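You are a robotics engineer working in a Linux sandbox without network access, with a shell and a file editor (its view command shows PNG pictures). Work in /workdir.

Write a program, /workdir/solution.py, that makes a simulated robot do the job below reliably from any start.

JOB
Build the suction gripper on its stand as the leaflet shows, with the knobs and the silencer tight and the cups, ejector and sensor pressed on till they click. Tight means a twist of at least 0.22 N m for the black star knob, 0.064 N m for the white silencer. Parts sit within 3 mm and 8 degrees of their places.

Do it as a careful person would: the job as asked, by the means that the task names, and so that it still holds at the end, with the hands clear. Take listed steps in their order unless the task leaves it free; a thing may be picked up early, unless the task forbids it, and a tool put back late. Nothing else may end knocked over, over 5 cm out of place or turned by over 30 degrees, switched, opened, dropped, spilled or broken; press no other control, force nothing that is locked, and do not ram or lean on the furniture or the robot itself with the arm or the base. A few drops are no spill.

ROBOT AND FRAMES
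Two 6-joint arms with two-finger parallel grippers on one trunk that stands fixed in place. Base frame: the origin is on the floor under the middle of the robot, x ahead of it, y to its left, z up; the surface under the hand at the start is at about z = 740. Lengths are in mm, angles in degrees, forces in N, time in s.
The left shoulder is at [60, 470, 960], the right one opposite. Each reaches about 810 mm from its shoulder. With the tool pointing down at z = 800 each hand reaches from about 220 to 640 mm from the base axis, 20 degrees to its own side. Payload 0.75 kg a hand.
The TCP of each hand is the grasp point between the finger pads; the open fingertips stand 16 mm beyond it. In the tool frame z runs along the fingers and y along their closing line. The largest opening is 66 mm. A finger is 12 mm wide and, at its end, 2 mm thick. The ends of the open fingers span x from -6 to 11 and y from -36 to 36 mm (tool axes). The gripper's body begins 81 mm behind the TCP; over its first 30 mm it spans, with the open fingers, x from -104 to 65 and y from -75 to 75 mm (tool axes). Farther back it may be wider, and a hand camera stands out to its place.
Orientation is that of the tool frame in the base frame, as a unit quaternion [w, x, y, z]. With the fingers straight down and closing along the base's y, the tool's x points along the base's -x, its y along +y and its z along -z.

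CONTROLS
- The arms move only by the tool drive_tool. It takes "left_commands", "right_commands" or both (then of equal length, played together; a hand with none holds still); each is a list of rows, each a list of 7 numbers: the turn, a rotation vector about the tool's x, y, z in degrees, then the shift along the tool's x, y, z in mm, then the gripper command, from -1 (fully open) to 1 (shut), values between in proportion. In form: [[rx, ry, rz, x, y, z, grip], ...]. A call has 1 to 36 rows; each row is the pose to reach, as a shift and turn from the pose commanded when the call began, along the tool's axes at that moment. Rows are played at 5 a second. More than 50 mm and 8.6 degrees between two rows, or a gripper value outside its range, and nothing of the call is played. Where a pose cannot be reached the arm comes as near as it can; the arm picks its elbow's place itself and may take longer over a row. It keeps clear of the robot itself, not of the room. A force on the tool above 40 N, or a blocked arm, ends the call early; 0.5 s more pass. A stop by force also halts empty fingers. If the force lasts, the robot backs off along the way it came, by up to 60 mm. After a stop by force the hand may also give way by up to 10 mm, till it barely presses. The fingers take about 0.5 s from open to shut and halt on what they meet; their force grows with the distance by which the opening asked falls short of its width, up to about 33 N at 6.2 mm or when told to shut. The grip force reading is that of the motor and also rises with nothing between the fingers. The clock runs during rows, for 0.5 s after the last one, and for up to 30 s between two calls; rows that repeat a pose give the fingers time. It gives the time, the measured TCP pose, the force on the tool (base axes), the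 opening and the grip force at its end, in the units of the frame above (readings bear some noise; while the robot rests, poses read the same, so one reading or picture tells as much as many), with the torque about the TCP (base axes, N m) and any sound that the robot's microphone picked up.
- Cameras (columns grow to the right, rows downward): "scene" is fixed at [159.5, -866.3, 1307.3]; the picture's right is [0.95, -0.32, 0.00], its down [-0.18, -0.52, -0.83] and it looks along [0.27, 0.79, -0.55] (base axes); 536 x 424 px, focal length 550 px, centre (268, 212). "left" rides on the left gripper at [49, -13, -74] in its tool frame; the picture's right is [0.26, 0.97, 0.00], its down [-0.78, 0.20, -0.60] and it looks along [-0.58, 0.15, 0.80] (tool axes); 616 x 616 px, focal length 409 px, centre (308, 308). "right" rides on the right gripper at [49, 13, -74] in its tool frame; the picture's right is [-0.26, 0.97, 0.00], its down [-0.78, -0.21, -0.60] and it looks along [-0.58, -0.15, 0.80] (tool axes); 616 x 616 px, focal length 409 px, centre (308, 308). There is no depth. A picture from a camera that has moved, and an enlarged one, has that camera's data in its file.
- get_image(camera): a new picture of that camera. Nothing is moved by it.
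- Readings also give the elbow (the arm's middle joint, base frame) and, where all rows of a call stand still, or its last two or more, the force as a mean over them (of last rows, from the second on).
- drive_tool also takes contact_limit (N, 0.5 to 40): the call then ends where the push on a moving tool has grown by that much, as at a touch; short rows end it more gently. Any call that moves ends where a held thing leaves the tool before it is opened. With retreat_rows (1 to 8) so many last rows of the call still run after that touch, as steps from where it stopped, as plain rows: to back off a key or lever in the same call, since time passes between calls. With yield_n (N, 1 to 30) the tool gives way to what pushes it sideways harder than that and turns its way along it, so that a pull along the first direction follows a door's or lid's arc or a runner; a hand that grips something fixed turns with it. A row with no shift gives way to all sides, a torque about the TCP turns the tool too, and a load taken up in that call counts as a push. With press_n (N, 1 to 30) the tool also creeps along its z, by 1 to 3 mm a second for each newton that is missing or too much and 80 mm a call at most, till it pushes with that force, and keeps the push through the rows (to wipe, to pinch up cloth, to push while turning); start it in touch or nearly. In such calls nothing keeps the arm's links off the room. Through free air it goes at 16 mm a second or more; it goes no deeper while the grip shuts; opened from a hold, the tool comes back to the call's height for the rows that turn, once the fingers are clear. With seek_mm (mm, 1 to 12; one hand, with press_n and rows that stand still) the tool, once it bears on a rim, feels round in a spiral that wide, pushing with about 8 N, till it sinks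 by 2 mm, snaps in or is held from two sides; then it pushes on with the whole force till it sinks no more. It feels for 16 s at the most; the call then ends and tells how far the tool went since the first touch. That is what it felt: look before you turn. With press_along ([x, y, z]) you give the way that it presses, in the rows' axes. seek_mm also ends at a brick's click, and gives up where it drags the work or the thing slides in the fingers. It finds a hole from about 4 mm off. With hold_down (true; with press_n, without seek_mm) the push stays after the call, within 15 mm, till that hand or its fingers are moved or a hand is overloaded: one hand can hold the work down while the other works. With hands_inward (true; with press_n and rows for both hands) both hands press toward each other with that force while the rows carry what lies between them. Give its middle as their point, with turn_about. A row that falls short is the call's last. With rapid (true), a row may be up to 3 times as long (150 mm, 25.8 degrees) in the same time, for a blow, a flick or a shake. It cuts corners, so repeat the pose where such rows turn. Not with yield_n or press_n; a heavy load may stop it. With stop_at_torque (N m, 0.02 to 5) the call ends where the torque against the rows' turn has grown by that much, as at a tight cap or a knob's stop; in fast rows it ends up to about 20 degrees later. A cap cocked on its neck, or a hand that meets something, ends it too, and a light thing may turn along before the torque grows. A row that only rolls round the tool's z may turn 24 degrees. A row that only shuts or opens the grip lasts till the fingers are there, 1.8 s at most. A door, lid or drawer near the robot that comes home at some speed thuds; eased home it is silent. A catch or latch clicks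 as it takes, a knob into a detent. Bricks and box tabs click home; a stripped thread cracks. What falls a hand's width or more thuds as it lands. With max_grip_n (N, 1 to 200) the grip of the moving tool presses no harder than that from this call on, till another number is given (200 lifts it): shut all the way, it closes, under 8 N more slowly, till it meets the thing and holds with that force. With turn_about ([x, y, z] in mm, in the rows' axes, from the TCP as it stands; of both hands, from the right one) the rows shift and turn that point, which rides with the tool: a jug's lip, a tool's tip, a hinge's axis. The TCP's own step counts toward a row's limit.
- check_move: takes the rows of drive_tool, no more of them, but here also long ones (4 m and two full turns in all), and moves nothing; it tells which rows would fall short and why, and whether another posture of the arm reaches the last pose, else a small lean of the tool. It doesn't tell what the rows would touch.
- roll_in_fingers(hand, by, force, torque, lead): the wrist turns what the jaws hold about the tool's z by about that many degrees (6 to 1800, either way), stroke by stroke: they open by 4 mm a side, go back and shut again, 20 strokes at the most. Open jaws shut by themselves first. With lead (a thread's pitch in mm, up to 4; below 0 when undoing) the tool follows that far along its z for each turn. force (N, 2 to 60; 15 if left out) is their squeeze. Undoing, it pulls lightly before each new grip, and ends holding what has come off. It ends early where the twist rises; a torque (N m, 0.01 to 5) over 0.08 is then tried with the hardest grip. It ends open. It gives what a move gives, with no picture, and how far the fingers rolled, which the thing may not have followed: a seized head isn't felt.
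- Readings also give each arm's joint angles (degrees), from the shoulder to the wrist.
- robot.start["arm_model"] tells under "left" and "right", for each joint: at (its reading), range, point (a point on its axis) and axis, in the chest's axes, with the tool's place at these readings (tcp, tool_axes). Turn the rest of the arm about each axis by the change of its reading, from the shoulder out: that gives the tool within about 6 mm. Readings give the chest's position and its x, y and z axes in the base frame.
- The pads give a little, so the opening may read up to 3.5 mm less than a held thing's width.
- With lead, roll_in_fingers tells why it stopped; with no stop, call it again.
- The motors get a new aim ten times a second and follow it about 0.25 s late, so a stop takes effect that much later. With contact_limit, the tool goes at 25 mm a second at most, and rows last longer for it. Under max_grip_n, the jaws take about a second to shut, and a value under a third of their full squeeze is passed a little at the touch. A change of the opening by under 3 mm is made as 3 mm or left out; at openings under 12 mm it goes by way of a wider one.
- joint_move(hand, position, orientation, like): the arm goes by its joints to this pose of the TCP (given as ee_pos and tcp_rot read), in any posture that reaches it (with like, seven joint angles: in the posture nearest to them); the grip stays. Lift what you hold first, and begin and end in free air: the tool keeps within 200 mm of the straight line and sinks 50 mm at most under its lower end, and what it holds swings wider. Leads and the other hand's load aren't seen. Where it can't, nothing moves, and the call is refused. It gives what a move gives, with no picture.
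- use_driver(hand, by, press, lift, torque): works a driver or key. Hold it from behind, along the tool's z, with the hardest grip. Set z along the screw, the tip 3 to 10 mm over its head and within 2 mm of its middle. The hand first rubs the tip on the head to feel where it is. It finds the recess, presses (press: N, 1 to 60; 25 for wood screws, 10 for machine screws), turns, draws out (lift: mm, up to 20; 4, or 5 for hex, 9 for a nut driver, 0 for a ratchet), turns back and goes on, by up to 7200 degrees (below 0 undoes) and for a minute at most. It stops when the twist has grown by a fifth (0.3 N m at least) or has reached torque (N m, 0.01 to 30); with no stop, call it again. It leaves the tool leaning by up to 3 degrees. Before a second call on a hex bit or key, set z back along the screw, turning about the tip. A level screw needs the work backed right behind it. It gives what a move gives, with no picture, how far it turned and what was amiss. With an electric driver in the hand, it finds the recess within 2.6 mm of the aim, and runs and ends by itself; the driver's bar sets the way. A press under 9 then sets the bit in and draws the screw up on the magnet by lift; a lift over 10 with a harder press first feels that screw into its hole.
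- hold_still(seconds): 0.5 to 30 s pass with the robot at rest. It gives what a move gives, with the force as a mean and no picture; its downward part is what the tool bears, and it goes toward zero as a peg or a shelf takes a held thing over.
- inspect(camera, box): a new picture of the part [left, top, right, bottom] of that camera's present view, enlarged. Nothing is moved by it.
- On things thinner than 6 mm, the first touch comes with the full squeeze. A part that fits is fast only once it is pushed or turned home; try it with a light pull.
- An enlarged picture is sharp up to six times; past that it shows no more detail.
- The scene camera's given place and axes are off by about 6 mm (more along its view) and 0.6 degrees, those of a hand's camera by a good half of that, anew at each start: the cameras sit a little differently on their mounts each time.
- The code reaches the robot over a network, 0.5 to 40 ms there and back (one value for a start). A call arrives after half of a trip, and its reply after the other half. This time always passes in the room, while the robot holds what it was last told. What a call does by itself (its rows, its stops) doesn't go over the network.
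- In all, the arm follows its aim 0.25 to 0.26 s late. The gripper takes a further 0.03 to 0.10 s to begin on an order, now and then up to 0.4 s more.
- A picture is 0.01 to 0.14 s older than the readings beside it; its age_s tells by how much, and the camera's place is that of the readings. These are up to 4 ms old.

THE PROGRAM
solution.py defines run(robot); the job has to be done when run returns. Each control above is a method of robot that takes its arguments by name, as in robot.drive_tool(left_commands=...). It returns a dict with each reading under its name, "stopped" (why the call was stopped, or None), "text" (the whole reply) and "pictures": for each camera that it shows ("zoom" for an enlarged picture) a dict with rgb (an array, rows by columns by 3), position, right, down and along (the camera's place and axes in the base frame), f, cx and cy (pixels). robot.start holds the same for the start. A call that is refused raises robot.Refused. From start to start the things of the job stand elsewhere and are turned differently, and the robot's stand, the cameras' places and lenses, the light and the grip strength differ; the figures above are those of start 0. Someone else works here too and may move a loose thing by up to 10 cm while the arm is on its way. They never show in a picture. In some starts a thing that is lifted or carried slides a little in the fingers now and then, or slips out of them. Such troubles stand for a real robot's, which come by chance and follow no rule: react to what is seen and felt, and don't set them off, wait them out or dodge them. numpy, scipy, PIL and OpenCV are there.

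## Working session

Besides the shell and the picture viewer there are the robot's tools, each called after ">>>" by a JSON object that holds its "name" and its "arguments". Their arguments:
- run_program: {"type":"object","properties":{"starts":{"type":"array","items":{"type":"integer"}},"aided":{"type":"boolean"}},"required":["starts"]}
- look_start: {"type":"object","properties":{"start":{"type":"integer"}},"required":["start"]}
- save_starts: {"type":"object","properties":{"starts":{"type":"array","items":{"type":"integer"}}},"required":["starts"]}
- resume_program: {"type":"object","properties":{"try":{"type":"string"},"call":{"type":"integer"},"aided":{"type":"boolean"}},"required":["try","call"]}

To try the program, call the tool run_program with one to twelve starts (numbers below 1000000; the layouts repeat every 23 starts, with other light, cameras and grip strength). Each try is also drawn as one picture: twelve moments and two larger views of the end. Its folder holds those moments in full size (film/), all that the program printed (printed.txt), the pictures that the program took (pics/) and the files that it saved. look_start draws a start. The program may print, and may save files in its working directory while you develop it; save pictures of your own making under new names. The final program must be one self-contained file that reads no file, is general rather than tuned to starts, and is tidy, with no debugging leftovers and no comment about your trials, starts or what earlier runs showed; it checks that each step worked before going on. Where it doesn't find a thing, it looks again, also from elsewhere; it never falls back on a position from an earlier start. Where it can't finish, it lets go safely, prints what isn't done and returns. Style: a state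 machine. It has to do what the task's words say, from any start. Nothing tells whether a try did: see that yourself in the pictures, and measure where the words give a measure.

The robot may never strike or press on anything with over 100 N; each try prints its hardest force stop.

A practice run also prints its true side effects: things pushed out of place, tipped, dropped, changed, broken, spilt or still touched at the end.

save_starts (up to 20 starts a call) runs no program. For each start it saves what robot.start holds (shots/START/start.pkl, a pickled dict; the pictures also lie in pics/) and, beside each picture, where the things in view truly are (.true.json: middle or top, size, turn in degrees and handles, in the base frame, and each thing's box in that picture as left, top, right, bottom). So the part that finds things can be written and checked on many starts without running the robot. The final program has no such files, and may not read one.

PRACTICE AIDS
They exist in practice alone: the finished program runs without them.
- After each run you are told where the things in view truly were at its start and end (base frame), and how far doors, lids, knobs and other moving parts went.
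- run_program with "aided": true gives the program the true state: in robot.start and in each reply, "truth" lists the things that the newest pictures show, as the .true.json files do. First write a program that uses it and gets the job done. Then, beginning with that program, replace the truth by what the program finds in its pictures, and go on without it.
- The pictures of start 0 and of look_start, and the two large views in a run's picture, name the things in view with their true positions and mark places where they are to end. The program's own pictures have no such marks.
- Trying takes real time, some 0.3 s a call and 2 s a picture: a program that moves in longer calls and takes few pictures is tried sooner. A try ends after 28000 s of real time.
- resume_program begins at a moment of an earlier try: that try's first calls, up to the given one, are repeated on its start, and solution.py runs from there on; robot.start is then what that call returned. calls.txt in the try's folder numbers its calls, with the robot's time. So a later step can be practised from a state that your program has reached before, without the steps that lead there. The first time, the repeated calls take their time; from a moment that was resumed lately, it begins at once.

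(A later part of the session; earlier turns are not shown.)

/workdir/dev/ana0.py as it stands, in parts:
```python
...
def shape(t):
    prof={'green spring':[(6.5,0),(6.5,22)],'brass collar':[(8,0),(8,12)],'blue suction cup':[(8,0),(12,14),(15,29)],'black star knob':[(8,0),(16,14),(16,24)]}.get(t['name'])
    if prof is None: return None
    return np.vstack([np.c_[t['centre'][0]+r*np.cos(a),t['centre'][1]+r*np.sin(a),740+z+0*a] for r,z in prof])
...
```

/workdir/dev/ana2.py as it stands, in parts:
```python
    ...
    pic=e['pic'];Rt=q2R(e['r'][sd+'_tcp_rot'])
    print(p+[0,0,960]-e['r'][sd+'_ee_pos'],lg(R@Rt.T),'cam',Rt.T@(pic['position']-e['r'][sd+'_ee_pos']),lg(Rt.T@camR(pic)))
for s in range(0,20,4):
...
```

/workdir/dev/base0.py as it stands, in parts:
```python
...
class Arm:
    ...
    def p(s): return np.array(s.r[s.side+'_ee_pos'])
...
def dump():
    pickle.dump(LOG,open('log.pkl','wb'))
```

View /workdir/m.png

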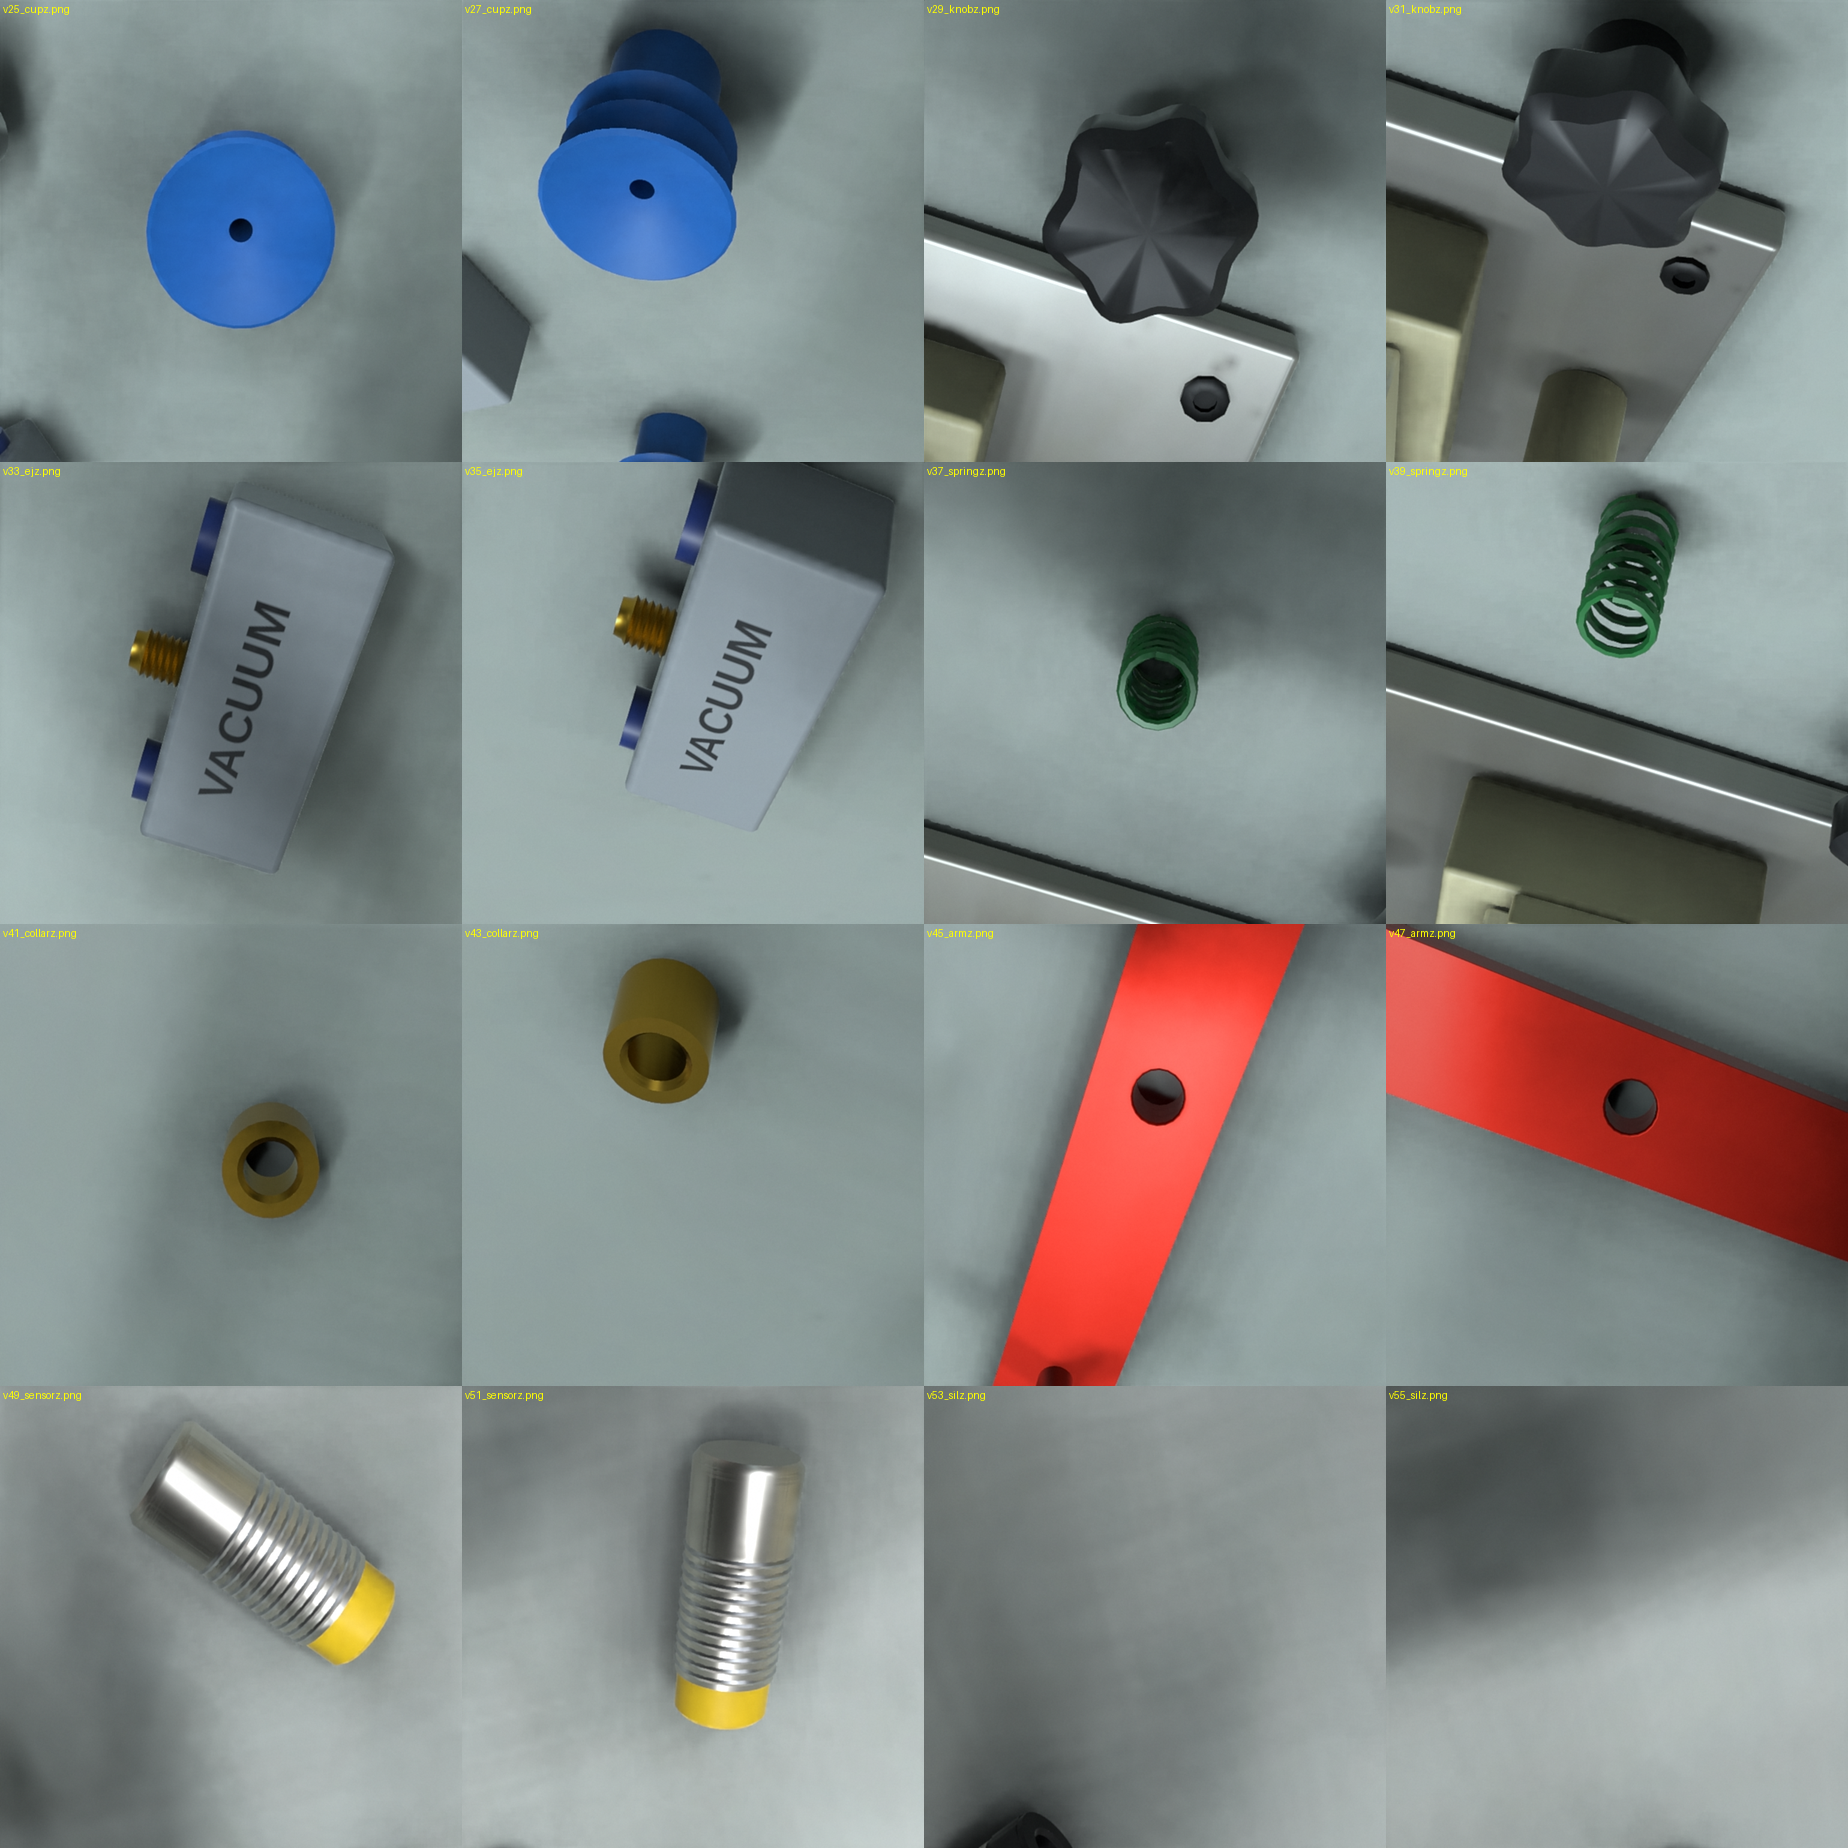

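```bash
cd /workdir
cat > dev/p1_geom.py <<'E'
"""Builds the suction gripper on its stand, in the order of the leaflet.

The hand cameras fit solid models of the stand, the parts and the fingers to the edges in their pictures.
These fits calibrate the arms and guide every grasp and every insertion. A state machine takes each part
from the table to its seat, checks the outcome and repeats the steps that failed.
Lengths are in mm, angles in degrees, forces in N.
"""
import cv2
import numpy as np
from scipy.optimize import least_squares
from scipy.spatial import ConvexHull
from scipy.spatial.transform import Rotation

TABLE = 740.0
EX, EY, EZ = np.eye(3)
norm = np.linalg.norm


# ---------------------------------------------------------------- poses

def turn(vector):
    """Rotation matrix of a rotation vector."""
    return cv2.Rodrigues(np.radians(np.asarray(vector, float)))[0]


def turn_vector(matrix):
    return np.degrees(Rotation.from_matrix(matrix[:3, :3]).as_rotvec())


def pose(position=(0, 0, 0), rotation=np.eye(3)):
    result = np.eye(4)
    result[:3, :3], result[:3, 3] = rotation, position
    return result


def shift(x=0.0, y=0.0, z=0.0):
    return pose((x, y, z))


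def spin(x=0.0, y=0.0, z=0.0):
    return pose(rotation=turn((x, y, z)))


def step(vector):
    """Pose made of a rotation vector and a shift."""
    return pose(vector[3:6], turn(vector[:3]))


def step_vector(transform):
    return np.r_[turn_vector(transform), transform[:3, 3]]


def inv(transform):
    rotation = transform[:3, :3].T
    return pose(-rotation @ transform[:3, 3], rotation)


def apply(transform, points):
    return np.asarray(points, float) @ transform[:3, :3].T + transform[:3, 3]


def unit(vector):
    return vector / np.maximum(norm(vector, axis=-1, keepdims=True), 1e-9)


def wrap(angle, period=360.0):
    return (angle + period / 2) % period - period / 2


def heading(vector):
    return float(np.degrees(np.arctan2(vector[1], vector[0])))


def angle_between(a, b):
    return float(np.degrees(np.arccos(np.clip(unit(a) @ unit(b), -1, 1))))


def align(a, b):
    """Smallest rotation that takes direction a to direction b."""
    return turn(unit(np.cross(a, b)) * angle_between(a, b))


def tool_down(position, yaw):
    """Tool pose with the fingers down; the hand camera looks along the heading yaw."""
    return pose(position, turn((0, 0, yaw)) @ np.diag([-1.0, 1.0, -1.0]))


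# ---------------------------------------------------------------- solids

class Solid:
    """A convex body of one material."""

    def __init__(self, material, corners):
        self.material = material
        self.corners = np.asarray(corners, float)
        self.planes = np.unique(ConvexHull(self.corners).equations.round(5), axis=0)


def box(material, xs, ys, zs):
    return Solid(material, [(x, y, z) for x in xs for y in ys for z in zs])


def round_solid(material, rings, centre=(0, 0), sides=24):
    """A solid of revolution through the given (radius, height) rings."""
    angles = np.arange(sides) * 2 * np.pi / sides
    circle = np.c_[np.cos(angles), np.sin(angles)] * 2 / (1 + np.cos(np.pi / sides))
    return Solid(material, np.vstack([np.c_[centre + r * circle, np.full(sides, z)] for r, z in rings]))


def rod(material, radius, bottom, top, centre=(0, 0), sides=24):
    return round_solid(material, [(radius, bottom), (radius, top)], centre, sides)
E
cat > dev/p2_vision.py <<'E'


# ---------------------------------------------------------------- edges in pictures

# Look of each material: red against green, yellow against blue, brightness.
LOOKS = {
    "table": (-0.04, 0.0, 0.0), "metal": (0.0, -0.02, 0.0), "steel": (0.0, 0.0, 0.0),
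    "cream": (0.0, 0.17, 0.0), "brass": (0.25, 0.75, 0.0), "yellow": (0.2, 0.75, 0.0),
    "red": (1.2, 0.5, 0.0), "blue": (-0.45, -0.85, 0.0), "navy": (-0.05, -0.6, 0.0), "green": (-0.6, 0.1, 0.0),
    "grey": (-0.03, -0.11, 0.0), "white": (0.0, 0.0, 0.15), "black": (0.0, 0.0, -0.4), "finger": (0.0, 0.0, -0.5),
}


class View:
    """A picture with its optics; points are given in the camera's frame."""

    def __init__(self, picture, gains=(1.0, 1.0, 1.0)):
        self.rgb = picture["rgb"]
        self.f = float(picture["f"])
        self.centre = np.array([picture["cx"], picture["cy"]]) - 0.5
        left, _, right = np.linalg.svd(np.array([picture[k] for k in ("right", "down", "along")]).T)
        self.read = pose(picture["position"], left @ right)
        self.size = np.array(self.rgb.shape[1::-1])
        colour = cv2.GaussianBlur(self.rgb.astype(np.float32), (0, 0), 0.7) * np.float32(gains)
        red, green, blue = cv2.split(colour)
        self.light = (red + green + blue) / 3
        level = self.light + 18
        self.looks = cv2.merge([(red - green) / level, ((red + green) / 2 - blue) / level, 0.3 * np.log(level)])

    def project(self, points):
        points = np.asarray(points, float)
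        return self.centre + self.f * points[..., :2] / np.maximum(points[..., 2:], 1.0)

    def rays(self, pixels):
        pixels = np.asarray(pixels, float)
        return np.concatenate([(pixels - self.centre) / self.f, np.ones(pixels.shape[:-1] + (1,))], axis=-1)

    def inside(self, pixels, margin=0.0):
        return np.all((pixels >= margin) & (pixels <= self.size - 1 - margin), axis=-1)

    def sample(self, image, pixels):
        pixels = np.float32(pixels)
        return cv2.remap(image, pixels[..., 0], pixels[..., 1], cv2.INTER_LINEAR, borderMode=cv2.BORDER_REPLICATE)

    def cast(self, bodies, pixels):
        """Index of the first solid behind each pixel (-1 for none), counted through the (solids, pose) bodies."""
        rays = self.rays(pixels)
        depth, hit, index = np.full(len(rays), np.inf), np.full(len(rays), -1), -1
        for solids, place in bodies:
            eye, local = inv(place)[:3, 3], rays @ place[:3, :3]
            for solid in solids:
                index += 1
                corners = apply(place, solid.corners)
                if corners[:, 2].max() < 2:
                    continue
                near = np.arange(len(rays))
                if corners[:, 2].min() > 2:
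                    outline = self.project(corners)
                    near = np.flatnonzero(np.all((pixels >= outline.min(0)) & (pixels <= outline.max(0)), axis=1))
                if not len(near):
                    continue
                slope = local[near] @ solid.planes[:, :3].T
                crossing = -(solid.planes[:, :3] @ eye + solid.planes[:, 3]) / np.where(slope == 0, 1e-12, slope)
                enter = np.where(slope < 0, crossing, 0).max(1)
                leave = np.where(slope >= 0, crossing, np.inf).min(1)
                first = (enter < leave) & (enter < depth[near])
                depth[near[first]], hit[near[first]] = enter[first], index
        return hit

    def outline(self, bodies, spacing=5.0):
        """Visible outline points of the first body: place in that body, normal in the picture, expected contrast."""
        solids, place = bodies[0]
        points, normals, owners, sources = [], [], [], []
        for index, solid in enumerate(solids):
            corners = apply(place, solid.corners)
            pixels = self.project(corners)
            if corners[:, 2].min() < 15 or np.any(pixels.max(0) < 0) or np.any(pixels.min(0) > self.size):
                continue
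            start = cv2.convexHull(np.float32(pixels), returnPoints=False).ravel()
            end = np.roll(start, -1)
            sides = pixels[end] - pixels[start]
            reached = np.r_[0, np.cumsum(norm(sides, axis=1))]
            count = max(8, int(reached[-1] / spacing))
            along = (np.arange(count) + 0.5) * reached[-1] / count
            side = np.searchsorted(reached, along) - 1
            share = ((along - reached[side]) / (reached[side + 1] - reached[side]))[:, None]
            points.append(solid.corners[start[side]] * (1 - share) + solid.corners[end[side]] * share)
            normals.append(unit(sides[side][:, ::-1] * (1, -1)))
            owners.append(np.full(count, index))
            sources.append(np.c_[np.full(count, index), start[side], end[side], share])
        if not points:
            return np.zeros((0, 3)), np.zeros((0, 2)), np.zeros((0, 3))
        points, normals, owners, sources = map(np.concatenate, (points, normals, owners, sources))
        pixels = self.project(apply(place, points))
        keep = self.inside(pixels, 4)
        points, normals, owners, pixels, sources = (a[keep] for a in (points, normals, owners, pixels, sources))
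        offsets = (-0.6, -1.8, 0.6, 2.5)
        hits = self.cast(bodies, np.vstack([pixels + d * normals for d in offsets])).reshape(len(offsets), -1)
        names = np.array([s.material for group, _ in bodies for s in group] + ["table"])
        looks = np.array([LOOKS[name] for name in names])
        contrast = looks[hits[0]] - looks[hits[2]]
        keep = (hits[0] == owners) & (names[hits[0]] == names[hits[1]]) & (names[hits[2]] == names[hits[3]])
        keep &= (norm(contrast, axis=1) > 0.09) & (names[hits[2]] != "finger")
        self.sources = sources[keep]
        return points[keep], normals[keep], contrast[keep]

    def edges(self, pixels, normals, contrast, reach):
        """Offset along each normal to the edge with the expected contrast, and how clear that edge is."""
        offsets = np.arange(-reach - 1.5, reach + 1.51, 0.5)
        tangents = normals[:, ::-1] * (1, -1)
        lines = pixels[:, None] + offsets[None, :, None] * normals[:, None]
        values = sum(self.sample(self.looks, lines + side * tangents[:, None]) for side in (-1, 0, 1)) / 3
        profile = np.einsum("ijk,ik->ij", values, contrast / (contrast ** 2).sum(1, keepdims=True))
        drop = profile[:, :-4] - profile[:, 4:]
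        offsets = offsets[2:-2]
        peaks = (drop[:, 1:-1] >= drop[:, :-2]) & (drop[:, 1:-1] >= drop[:, 2:])
        merit = np.minimum(drop[:, 1:-1], 0.8) * (1 - 0.5 * (offsets[1:-1] / reach) ** 2) * peaks
        best, rows = merit.argmax(1) + 1, np.arange(len(pixels))
        before, top, after = drop[rows, best - 1], drop[rows, best], drop[rows, best + 1]
        fine = np.clip(0.5 * (before - after) / np.minimum(before - 2 * top + after, -1e-6), -1, 1)
        return offsets[best] + 0.5 * fine, np.clip((top - 0.08) / 0.2, 0, 1) * (merit.max(1) > 0)


class Fit:
    """Pose of a body in the camera's frame, refined from a guess by the edges of its outline.

    spread is the guess's uncertainty about and along the axes of the frame `axes` (given in the body).
    """

    def __init__(self, view, solids, guess, spread, others=(), reaches=(10, 6, 3, 2), axes=np.eye(4), spacing=5.0):
        prior = np.diag(1 / np.square(np.asarray(spread, float)))
        self.place, self.information = guess, prior
        self.count, self.support, self.error = 0, 0.0, np.inf
        for reach in reaches:
            points, normals, contrast = view.outline([(solids, self.place), *others], spacing)
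            if len(points) < 8:
                self.count, self.support = len(points), 0.0
                return
            pixels = view.project(apply(self.place, points))
            offsets, clarity = view.edges(pixels, normals, contrast, reach)
            targets = (pixels * normals).sum(1) + offsets
            local = apply(inv(axes), points)
            for scale in np.geomspace(max(reach / 2, 0.6), max(reach / 6, 0.6), 5):
                frame = self.place @ axes
                seen = apply(frame, local)
                miss = targets - (view.project(seen) * normals).sum(1)
                slope = np.c_[normals, -(normals * seen[:, :2]).sum(1) / seen[:, 2]] * view.f / seen[:, 2:]
                slope = slope @ frame[:3, :3]
                slope = np.c_[np.radians(np.cross(local, slope)), slope]
                weight = 0.6 * clarity / (1 + (miss / scale) ** 2) ** 2 / (1 + scale ** 2)
                self.information = prior + (slope.T * weight) @ slope
                pull = prior @ step_vector(inv(guess @ axes) @ frame)
                change = np.linalg.solve(self.information, slope.T @ (weight * miss) - pull)
                self.place = frame @ step(change) @ inv(axes)
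        good = (clarity > 0.3) & (abs(miss) < 1.3)
        self.count, self.support = int(good.sum()), float(good.mean())
        self.error = float(np.sqrt(np.mean(miss[good] ** 2))) if good.any() else np.inf
        self.marks = points, normals, targets, good

    @property
    def spread(self):
        return np.sqrt(np.diag(np.linalg.inv(self.information)))
E
cat > dev/dv.py <<'E'
import sys,pickle,json,glob,os
_D=os.path.dirname(os.path.abspath(__file__))
for _f in sorted(glob.glob(_D+'/p[0-9]_*.py')): exec(compile(open(_f).read(),_f,'exec'))
from PIL import Image
np.set_printoptions(precision=2,suppress=True,linewidth=170)
def draw(view,bodies,fit=None,scale=1,spacing=3.0):
    im=cv2.resize(view.rgb,None,fx=scale,fy=scale,interpolation=cv2.INTER_CUBIC)
    if fit is not None and hasattr(fit,'marks'):
        pts,_,_,good=fit.marks
    else:
        pts=view.outline(bodies,spacing)[0];good=np.ones(len(pts),bool)
    for u,g in zip(view.project(apply(bodies[0][1],pts)),good):
        cv2.circle(im,tuple(np.int32(((u+0.5)*scale-0.5)*16)),12,(0,255,0) if g else (255,0,255),-1,cv2.LINE_AA,4)
    return im
def wire(im,view,solids,place,col=(255,255,0),scale=1):
    for s in solids:
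        c=apply(place,s.corners)
        if c[:,2].min()<5: continue
        h=cv2.convexHull(np.float32((view.project(c)+0.5)*scale-0.5))
        cv2.polylines(im,[np.int32(h*16)],True,col,1,cv2.LINE_AA,4)
    return im
def sheet(ims,out='/workdir/m.png',cols=3,scale=1.0,labels=None):
    H=max(i.shape[0] for i in ims);W=max(i.shape[1] for i in ims);rows=(len(ims)+cols-1)//cols
    m=np.zeros((H*rows,W*cols,3),np.uint8)
    for k,i in enumerate(ims):
        y,x=k//cols*H,k%cols*W;m[y:y+i.shape[0],x:x+i.shape[1]]=i
        if labels: cv2.putText(m,str(labels[k]),(x+3,y+int(14/scale)),0,0.45/scale,(255,255,0),max(1,int(1/scale)),cv2.LINE_AA)
    if scale!=1: m=cv2.resize(m,None,fx=scale,fy=scale,interpolation=cv2.INTER_AREA)
    Image.fromarray(m).save(out)
E
cat > dev/ana3.py <<'E'
from dv import *
L=pickle.load(open('runs/005_start0/log.pkl','rb'))
F=[e for e in L if e['tag']=='fing']
ims=[]
for e in F:
    print(e['side'],e['r'][e['side']+'_grip_width'])
for k in (0,2,4,6,8,10):
    im=F[k]['pic']['rgb'].astype(float)/255
    ims.append((255*im**0.55).astype(np.uint8))
sheet(ims)
E
cd dev; python3 ana3.py
```

```text
left 65.6
left 42.7
left 26.6
left 16.5
left 7.3
left 0.0
right 66.0
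right 42.9
right 26.0
right 16.1
right 5.9
right 0.0
```

View /workdir/m.png

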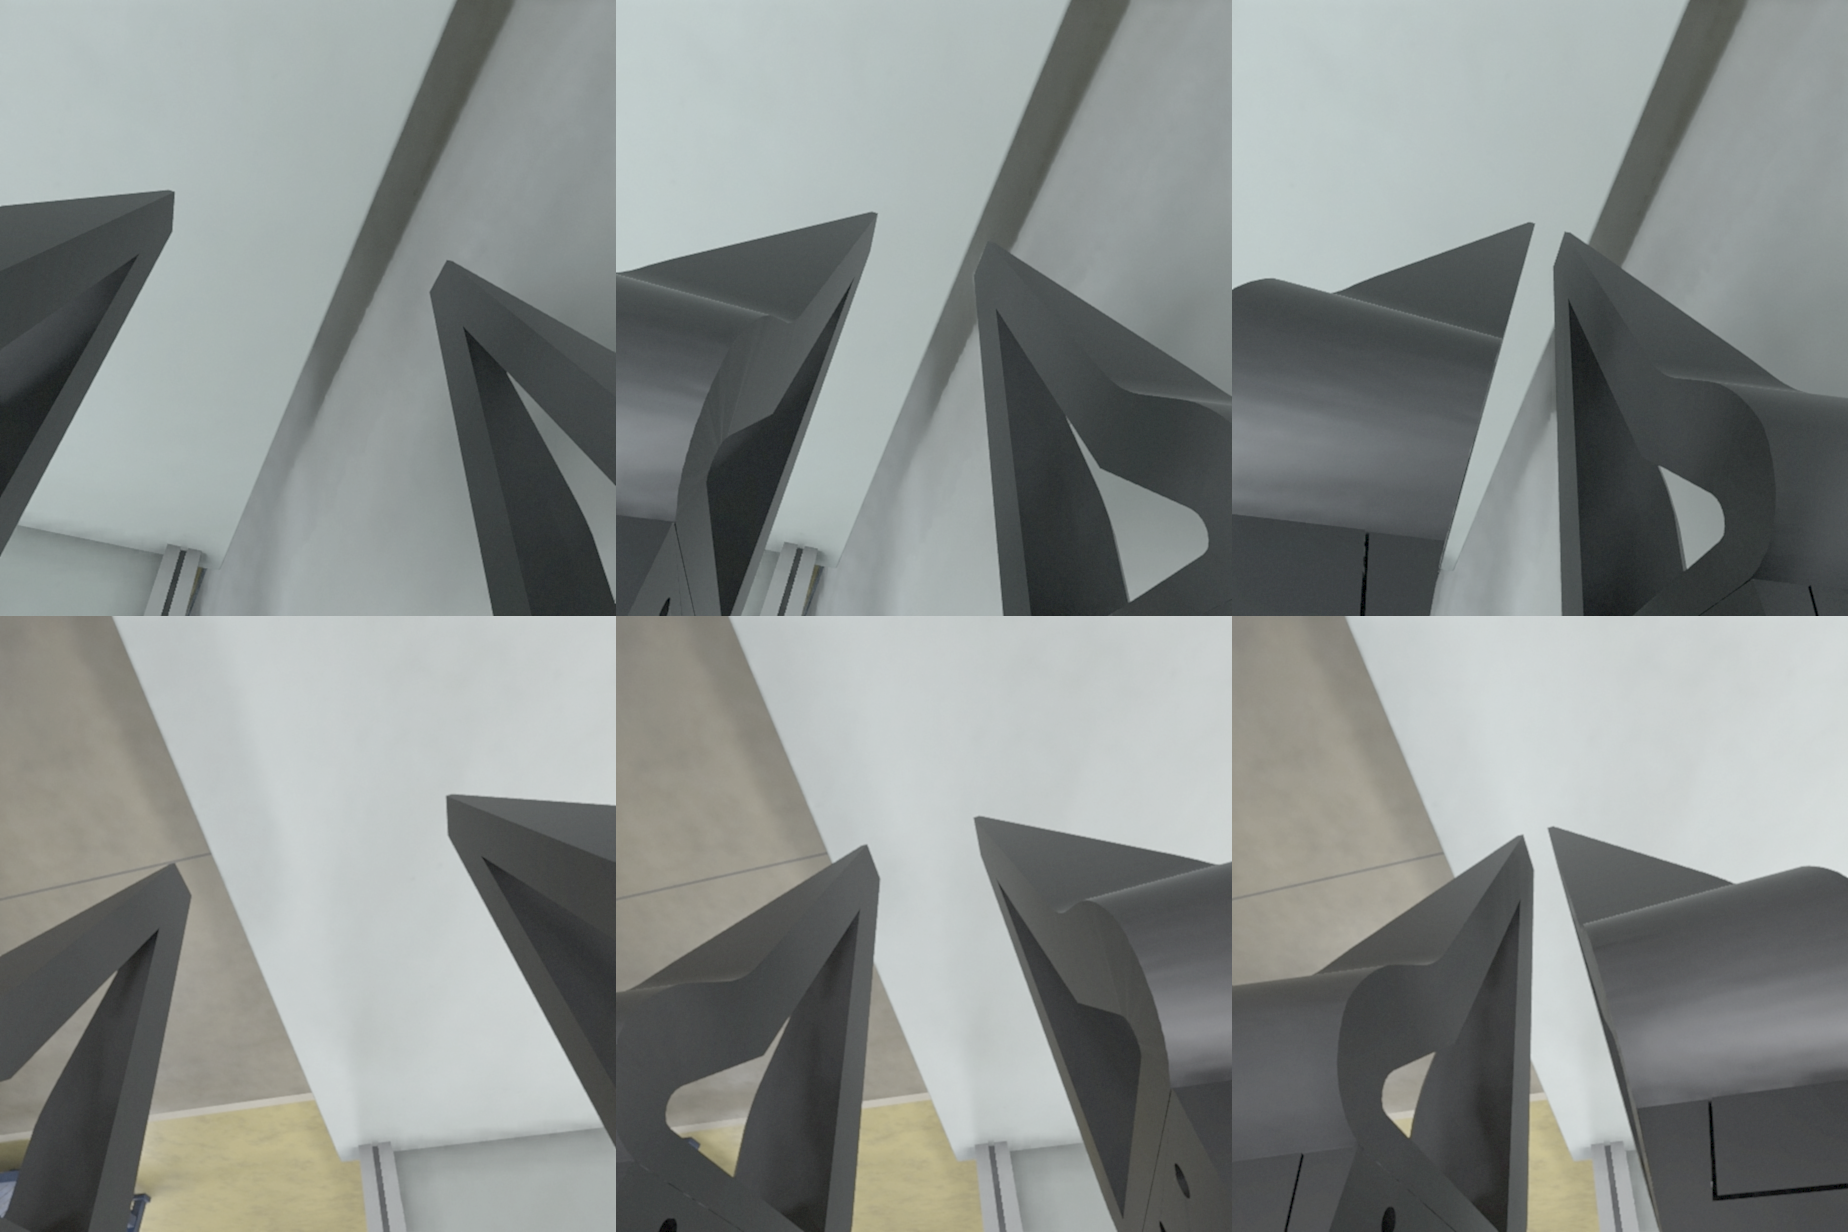

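```bash
cd /workdir && cat >> dev/dv.py <<'E'
def multifit(scene,P0,sig,views,reaches=(8,5,3,2,2),spacing=5.0,verbose=True):
    """scene(P,k)-> bodies for view k (first is fitted). P0 dict of arrays; sig dict of prior sigmas. keys ending in #k belong to view k"""
    keys=list(sig);P={k:np.array(v,float) for k,v in P0.items()}
    sizes=[P[k].size for k in keys];off=np.r_[0,np.cumsum(sizes)]
    x0=np.concatenate([P[k].ravel() for k in keys]);s=np.concatenate([np.broadcast_to(sig[k],P[k].shape).ravel() for k in keys])
    def un(x):
        Q=dict(P)
        for i,k in enumerate(keys): Q[k]=x[off[i]:off[i+1]].reshape(P[k].shape)
        return Q
    owner=np.concatenate([np.full(n,int(k.split('#')[1]) if '#' in k else -1) for k,n in zip(keys,sizes)])
    x=x0.copy()
    def pix(Q,k,src):
        so,pl=scene(Q,k)[0]
        allc=np.vstack([t.corners for t in so]);o=np.r_[0,np.cumsum([len(t.corners) for t in so])][src[:,0].astype(int)]
        X=allc[o+src[:,1].astype(int)]*(1-src[:,3:])+allc[o+src[:,2].astype(int)]*src[:,3:]
        return views[k].project(apply(pl,X))
    for reach in reaches:
        M=[]
        Q=un(x)
        for k,v in enumerate(views):
            b=scene(Q,k);pts,n,c=v.outline(b,spacing)
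            if len(pts)<5: M.append(None);continue
            u=v.project(apply(b[0][1],pts));o,cl=v.edges(u,n,c,reach);M.append((v.sources.copy(),n,(u*n).sum(1)+o,cl))
        ks=[k for k in range(len(views)) if M[k] is not None]
        def res(x,only=None):
            Q=un(x);return {k:M[k][2]-(pix(Q,k,M[k][0])*M[k][1]).sum(1) for k in ks if only is None or only<0 or only==k}
        r0=res(x);J={k:np.zeros((len(r0[k]),len(x))) for k in ks}
        for i in range(len(x)):
            d=np.zeros(len(x));d[i]=1e-2
            for k,r in res(x+d,owner[i]).items(): J[k][:,i]=(r0[k]-r)/1e-2
        J=np.vstack([J[k] for k in ks]);r=np.concatenate([r0[k] for k in ks]);cl=np.concatenate([M[k][3] for k in ks]);dx=np.zeros(len(x))
        for sc in np.geomspace(max(reach/2,.6),max(reach/6,.6),8):
            m=r-J@dx;w=cl/(1+(m/sc)**2)**2/(1+sc**2)
            H=(J.T*w)@J+np.diag(1/s**2);dx=np.linalg.solve(H,J.T@(w*r)-(x-x0)/s**2)
        x=x+dx;m=r-J@dx
        if verbose: print('reach',reach,'n',len(r),'good',np.mean((abs(m)<1.3)&(cl>.3)).round(2),'med',np.median(abs(m)).round(2))
    return un(x),un(np.sqrt(np.diag(np.linalg.inv(H))))
MOUNT={'left':pose((48.4,-13,-74),turn((-31.12,-24.0,72.5))),'right':pose((48.4,13,-73.8),turn((-25.63,-33.37,100.87)))}
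E
cat > dev/ana4.py <<'E'
from dv import *
L=pickle.load(open('runs/005_start0/log.pkl','rb'))
F=[e for e in L if e['tag']=='fing' and e['r'][e['side']+'_grip_width']>3]
views=[View(e['pic']) for e in F]
LOOKS['fing']=(0,0,-0.25)
def fingers(P,w):
    out=[]
    for sg in (1,-1):
        x1,x2,z1,z2,y0,t=P['tip'];xa,xb,yi,yo=P['base']
        pts=[(x,sg*(w/2+y0+d),z) for x,z in((x1,z1),(x2,z2)) for d in (0,t)]+[(x,sg*(w/2+y),-40) for x in (xa,xb) for y in (yi,yo)]
        out.append(Solid('fing',pts))
    return out
def bulges(P,w):
    out=[]
    for sg in (1,-1):
        bx,bz,br,yi,yo=P['bulge']
        a=np.arange(16)*np.pi/8
        out.append(Solid('fing',[(bx+br*np.cos(t),sg*(w/2+y),bz+br*np.sin(t)) for t in a for y in (yi,yo)]+[(-24,sg*(w/2+y),z) for y in (yi,yo) for z in (-45,-80)]))
    return out
def scene(P,k):
    sd=F[k]['side'];w=F[k]['r'][sd+'_grip_width']+P[f'w#{k}'][0]
    return [(fingers(P,w)+bulges(P,w),inv(MOUNT[sd]@step(P[sd])))]
P=dict(tip=[-2,7,16,16,0,2],base=[-20,20,0,17],bulge=[15,-50,12,0,20],left=np.zeros(6),right=np.zeros(6))
sig=dict(tip=[2,2,1,1,1,1],base=5,bulge=4,left=[.4,.4,.4,2,2,2],right=[.4,.4,.4,2,2,2])
for k in range(len(F)): P[f'w#{k}']=[0.];sig[f'w#{k}']=0.4
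if len(sys.argv)>1:
    P,S=multifit(scene,P,sig,views,reaches=(40,30,30,20,20,10,8,5,3,2,2))
    for k in P: print(k,P[k],S[k])
ims=[wire(views[k].rgb.copy(),views[k],*scene(P,k)[0]) for k in (0,2,4,5,7,9)]
sheet(ims,scale=.7)
E
cd dev; python3 ana4.py 1
```

```text
reach 40 n 2728 good 0.57 med 0.87
reach 30 n 2458 good 0.87 med 0.18
reach 30 n 3026 good 0.77 med 0.33
reach 20 n 3049 good 0.77 med 0.3
reach 20 n 3014 good 0.79 med 0.3
reach 10 n 2999 good 0.82 med 0.2
reach 8 n 3025 good 0.83 med 0.18
reach 5 n 3039 good 0.85 med 0.16
reach 3 n 3032 good 0.84 med 0.14
reach 2 n 3041 good 0.83 med 0.13
reach 2 n 3048 good 0.83 med 0.13
tip [-1.34  8.51 15.42 15.65  0.08  1.62] [0.35 0.37 0.38 0.4  0.11 0.12]
base [-21.69  19.32   5.66  26.33] [0.16 0.26 0.13 0.29]
bulge [ -1.06 -42.83  21.91   6.3   19.49] [2.37 3.38 1.74 0.14 2.4 ]
left [ 0.19  0.17 -0.25 -0.13 -0.74  1.  ] [0.26 0.07 0.05 0.09 0.37 0.47]
right [-0.27 -0.03 -0.14 -1.07  1.6   0.19] [0.26 0.07 0.05 0.09 0.37 0.48]
w#0 [0.26] [0.24]
w#1 [0.04] [0.16]
w#2 [0.04] [0.14]
w#3 [0.08] [0.15]
w#4 [-0.12] [0.18]
w#5 [-0.11] [0.24]
w#6 [0.01] [0.16]
w#7 [-0.07] [0.14]
w#8 [-0.15] [0.16]
w#9 [0.11] [0.19]
```

View /workdir/m.png

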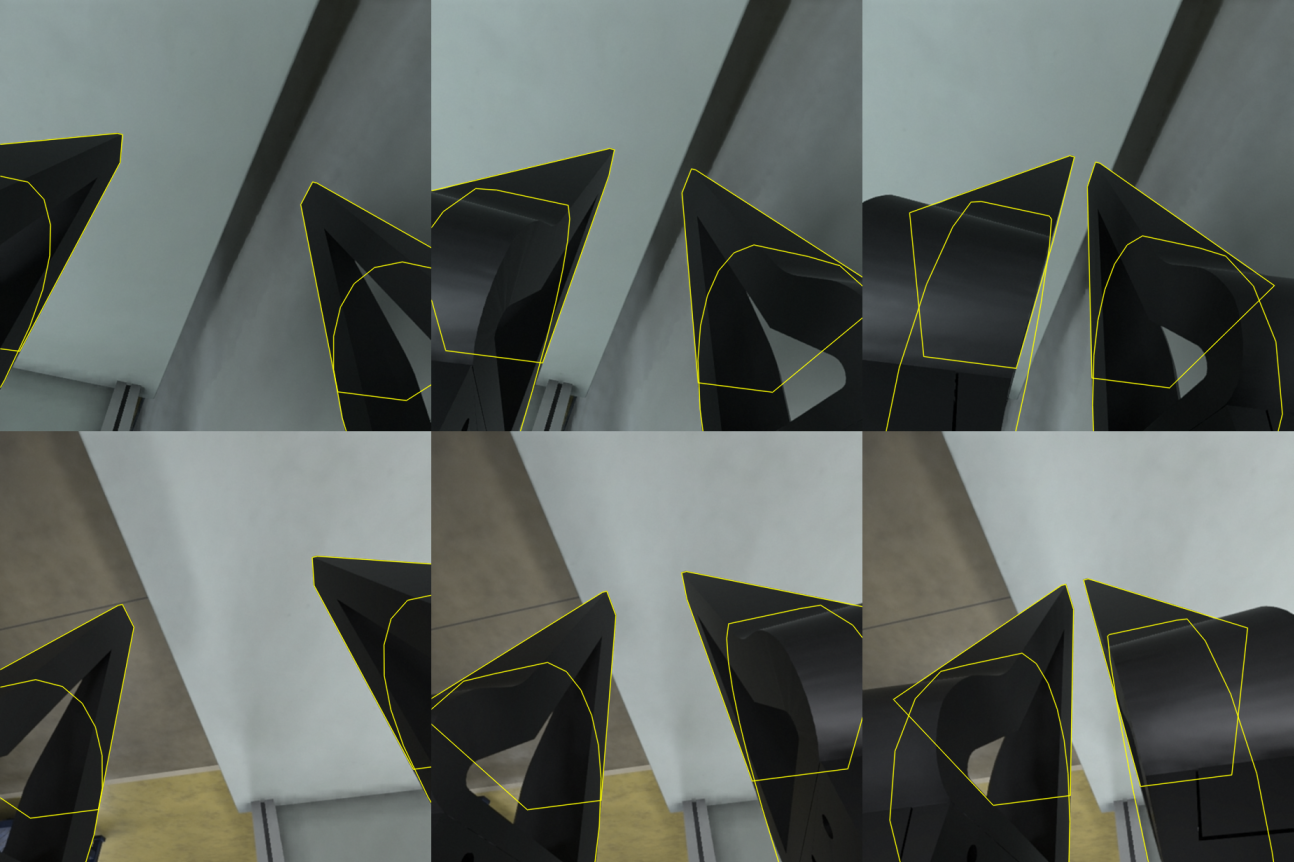

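```bash
cd /workdir && cat >> dev/p1_geom.py <<'E'


def finger_tips(width, material="finger"):
    """The tapered ends of both fingers in the tool frame."""
    tip = [(x, y, TIP[2]) for x in (-1.3, 8.5) for y in (0.1, 1.7)]
    root = [(x, y, -40.0) for x in (-21.7, 19.3) for y in (5.7, 26.3)]
    return [Solid(material, [(x, side * (width / 2 + y), z) for x, y, z in tip + root]) for side in (1, -1)]


def finger_roots(width):
    """The thick ends of both fingers, which hide the lower part of a hand camera's picture."""
    section = [(-24, -36), (19, -38), (27, -43), (31, -52), (28, -62), (-24, -78), (18, -78)]
    return [Solid("finger", [(x, side * (width / 2 + y), z) for x, z in section for y in (5, 30)]) for side in (1, -1)]
E
sed -i 's/^EX, EY, EZ = np.eye(3)/TIP = np.array([3.6, 0.0, 15.5])  # middle between the fingertips, in the tool frame\nEX, EY, EZ = np.eye(3)/' dev/p1_geom.py
cat > dev/ana5.py <<'E'
from dv import *
L=pickle.load(open('runs/004_start0/log.pkl','rb'))
views=[View(e['pic']) for e in L]
def stand(P):
    S=[];pt=P['plate'][0];top=44
    S.append(box('metal',(-90,90),(-180,180),(0,pt)))
    S.append(box('metal',(-P['beam'][0],P['beam'][0]),(-P['beam'][1],P['beam'][1]),(P['blk'][3],top)))
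    for sy in (1,-1):
        for sx in (1,-1):
            S.append(rod('cream',P['post'][2],pt,P['post'][3],(sx*P['post'][0],sy*P['post'][1]),16))
            S.append(rod('black',P['bolt'][2],pt,pt+P['bolt'][3],(sx*P['bolt'][0],sy*P['bolt'][1]),12))
            e=P['ear'];S.append(box('cream',(sx*e[0],sx*e[1]),(sy*e[2],sy*e[3]),(P['blk'][3],e[4])))
        b=P['blk'];S.append(box('cream',(-b[0],b[0]),(sy*b[1],sy*b[2]),(pt,b[3])))
        e=P['end'];S.append(box('cream',(-e[0],e[0]),(sy*e[1],sy*e[2]),(b[3],e[3])))
        S.append(rod('steel',4,top,top+26,(0,sy*110),12))
    f=P['frame'] # y centre, outer half x, outer half y, wall, height
    for sg in (1,-1):
        S.append(box('black',(sg*f[1],sg*(f[1]-f[3])),(f[0]-f[2],f[0]+f[2]),(top,top+f[4])))
        S.append(box('black',(-f[1],f[1]),(f[0]+sg*f[2],f[0]+sg*(f[2]-f[3])),(top,top+f[4])))
    r=P['ring'];S.append(rod('black',r[1],top,top+r[2],(0,r[0])))
    return S
_c={}
def scene(P,k):
    key=tuple(np.concatenate([P[n] for n in NAMES]))
    if key not in _c:
        if len(_c)>200:_c.clear()
        _c[key]=stand(P)
    sd=L[k]['side']
    cam=views[k].read@inv(MOUNT[sd])@step(P[f'c#{k}'])@MOUNT[sd]
    return [(_c[key],inv(cam)@ST),(FING,inv(MOUNT[sd]))]
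FING=finger_tips(68)+finger_roots(66)
ST=pose((399.3,-20.7,740),turn((0,0,-0.3)))
P=dict(plate=[8.],beam=[25,150.],post=[65,110,10,44.],bolt=[75,165,5,1.],ear=[25.5,35,70,94,40.],blk=[35,70,158,32.],end=[20,150.5,158,40.],frame=[30,14.5,31.5,3,6],ring=[-45,13.5,12.])
NAMES=list(P)
P={k:np.array(v,float) for k,v in P.items()}
if __name__=='__main__':
  ims=[];ok=[]
  E={'left':pose((2,3,-1),turn((-0.08,2.44,1.63))),'right':pose((-4,-2,-1),turn((1.03,-2.02,1.97)))}
  for k in range(len(L)):
    sd=L[k]['side'];tool=views[k].read@inv(MOUNT[sd])
    P[f'c#{k}']=np.zeros(6)
    # wrist-fixed guess
    R0=np.diag([-1.,1,-1]);P[f'c#{k}'][:3]=R0.T@turn_vector(E[sd])
    b=scene(P,k);best=None
    rng=np.random.default_rng(0)
    for t in range(6):
        g=inv(MOUNT[sd])@step(rng.normal(size=6)*[1.5,1.5,1.5,3,3,2]*(t>0))@MOUNT[sd]@b[0][1]
        f=Fit(views[k],b[0][0],g,[3,3,3,8,8,8],b[1:],reaches=(30,20,12,8,5,3),axes=inv(g)@inv(MOUNT[sd]),spacing=8)
        if best is None or f.count>best.count: best=f
        if best.support>.55:break
    f=best
    P[f'c#{k}']=step_vector(inv(tool)@ST@inv(f.place)@inv(MOUNT[sd]))
    print(k,sd,f.count,round(f.support,2),round(f.error,2),P[f'c#{k}'])
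    ims.append(draw(views[k],scene(P,k),f))
  pickle.dump(P,open('P5.pkl','wb'))
  sheet([ims[i] for i in (0,2,4,7,14,17)],cols=3)
E
cd dev; time python3 ana5.py
```

```text
0 left 149 0.53 0.63 [ 0.21  2.86 -0.74 -2.86  9.15  5.59]
1 left 153 0.57 0.58 [ 3.27  1.83 -0.95  2.34  9.8   6.61]
2 left 125 0.55 0.59 [-0.18  1.33 -1.47  0.05  1.98  7.52]
3 left 119 0.52 0.49 [ 2.83  1.87 -1.76  0.91  4.63  7.35]
4 left 181 0.57 0.69 [ 1.95 -0.73 -1.98  0.42 -1.45  8.68]
5 left 173 0.48 0.61 [ 1.   -2.13 -1.96  0.43 -4.29  8.19]
6 left 180 0.5 0.58 [ 2.62  2.83 -0.86 -4.67 11.4   4.36]
7 left 134 0.51 0.7 [ 1.36  1.08 -0.86  3.95  8.17  6.53]
8 left 172 0.56 0.6 [ 1.88  2.98 -0.74  3.76  9.47  5.69]
9 left 166 0.53 0.62 [1.55 0.45 0.04 5.28 5.13 6.92]
10 left 90 0.48 0.44 [ 0.48  3.   -2.68 -2.74 10.    9.48]
11 left 13 0.68 0.45 [ 0.21  2.92 -2.32 -0.05 -0.08  0.11]
12 left 0 0.0 inf [ 0.08  2.44 -1.63 -0.    0.   -0.  ]
13 left 70 0.63 0.58 [-1.8   1.64 -1.29  1.72  0.52  5.18]
14 right 141 0.49 0.7 [-0.61 -1.58 -1.36 -0.08  4.13  6.94]
15 right 145 0.47 0.75 [ 0.24 -2.65 -1.88 -1.28  3.68  6.32]
16 right 131 0.54 0.59 [ 0.7  -2.33 -1.53  1.34  4.77  5.88]
17 right 139 0.51 0.51 [ 0.48 -3.11 -1.78 -0.48  2.73  5.45]
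18 right 206 0.59 0.63 [ 1.34 -1.08 -1.53 -5.6   0.58  4.99]
19 right 192 0.57 0.49 [ 0.61 -1.34 -1.21 -3.08 -2.41  4.91]
20 right 149 0.47 0.57 [-1.02 -1.34 -1.75  4.21  0.14  3.5 ]
21 right 101 0.42 0.47 [ 0.6  -1.02 -1.36 -2.59  5.81  3.63]
22 right 153 0.54 0.67 [ 0.12 -2.07 -1.08 -3.14  5.12  5.62]
23 right 168 0.47 0.7 [ 0.53 -2.8  -1.42 -2.54  4.17  6.08]
24 right 104 0.45 0.55 [-1.95 -0.95 -2.01 -2.51  0.12  3.01]
25 right 44 0.65 0.57 [-0.77 -0.62 -1.54 -5.99  4.17  2.4 ]
26 right 7 0.0 inf [-2.41 -2.13 -0.88  2.8   1.31 -0.39]
27 right 79 0.54 0.62 [-0.86 -2.29 -1.87  4.25  2.34  7.98]
real	0m8.015s
user	0m7.916s
sys	0m0.268s
```

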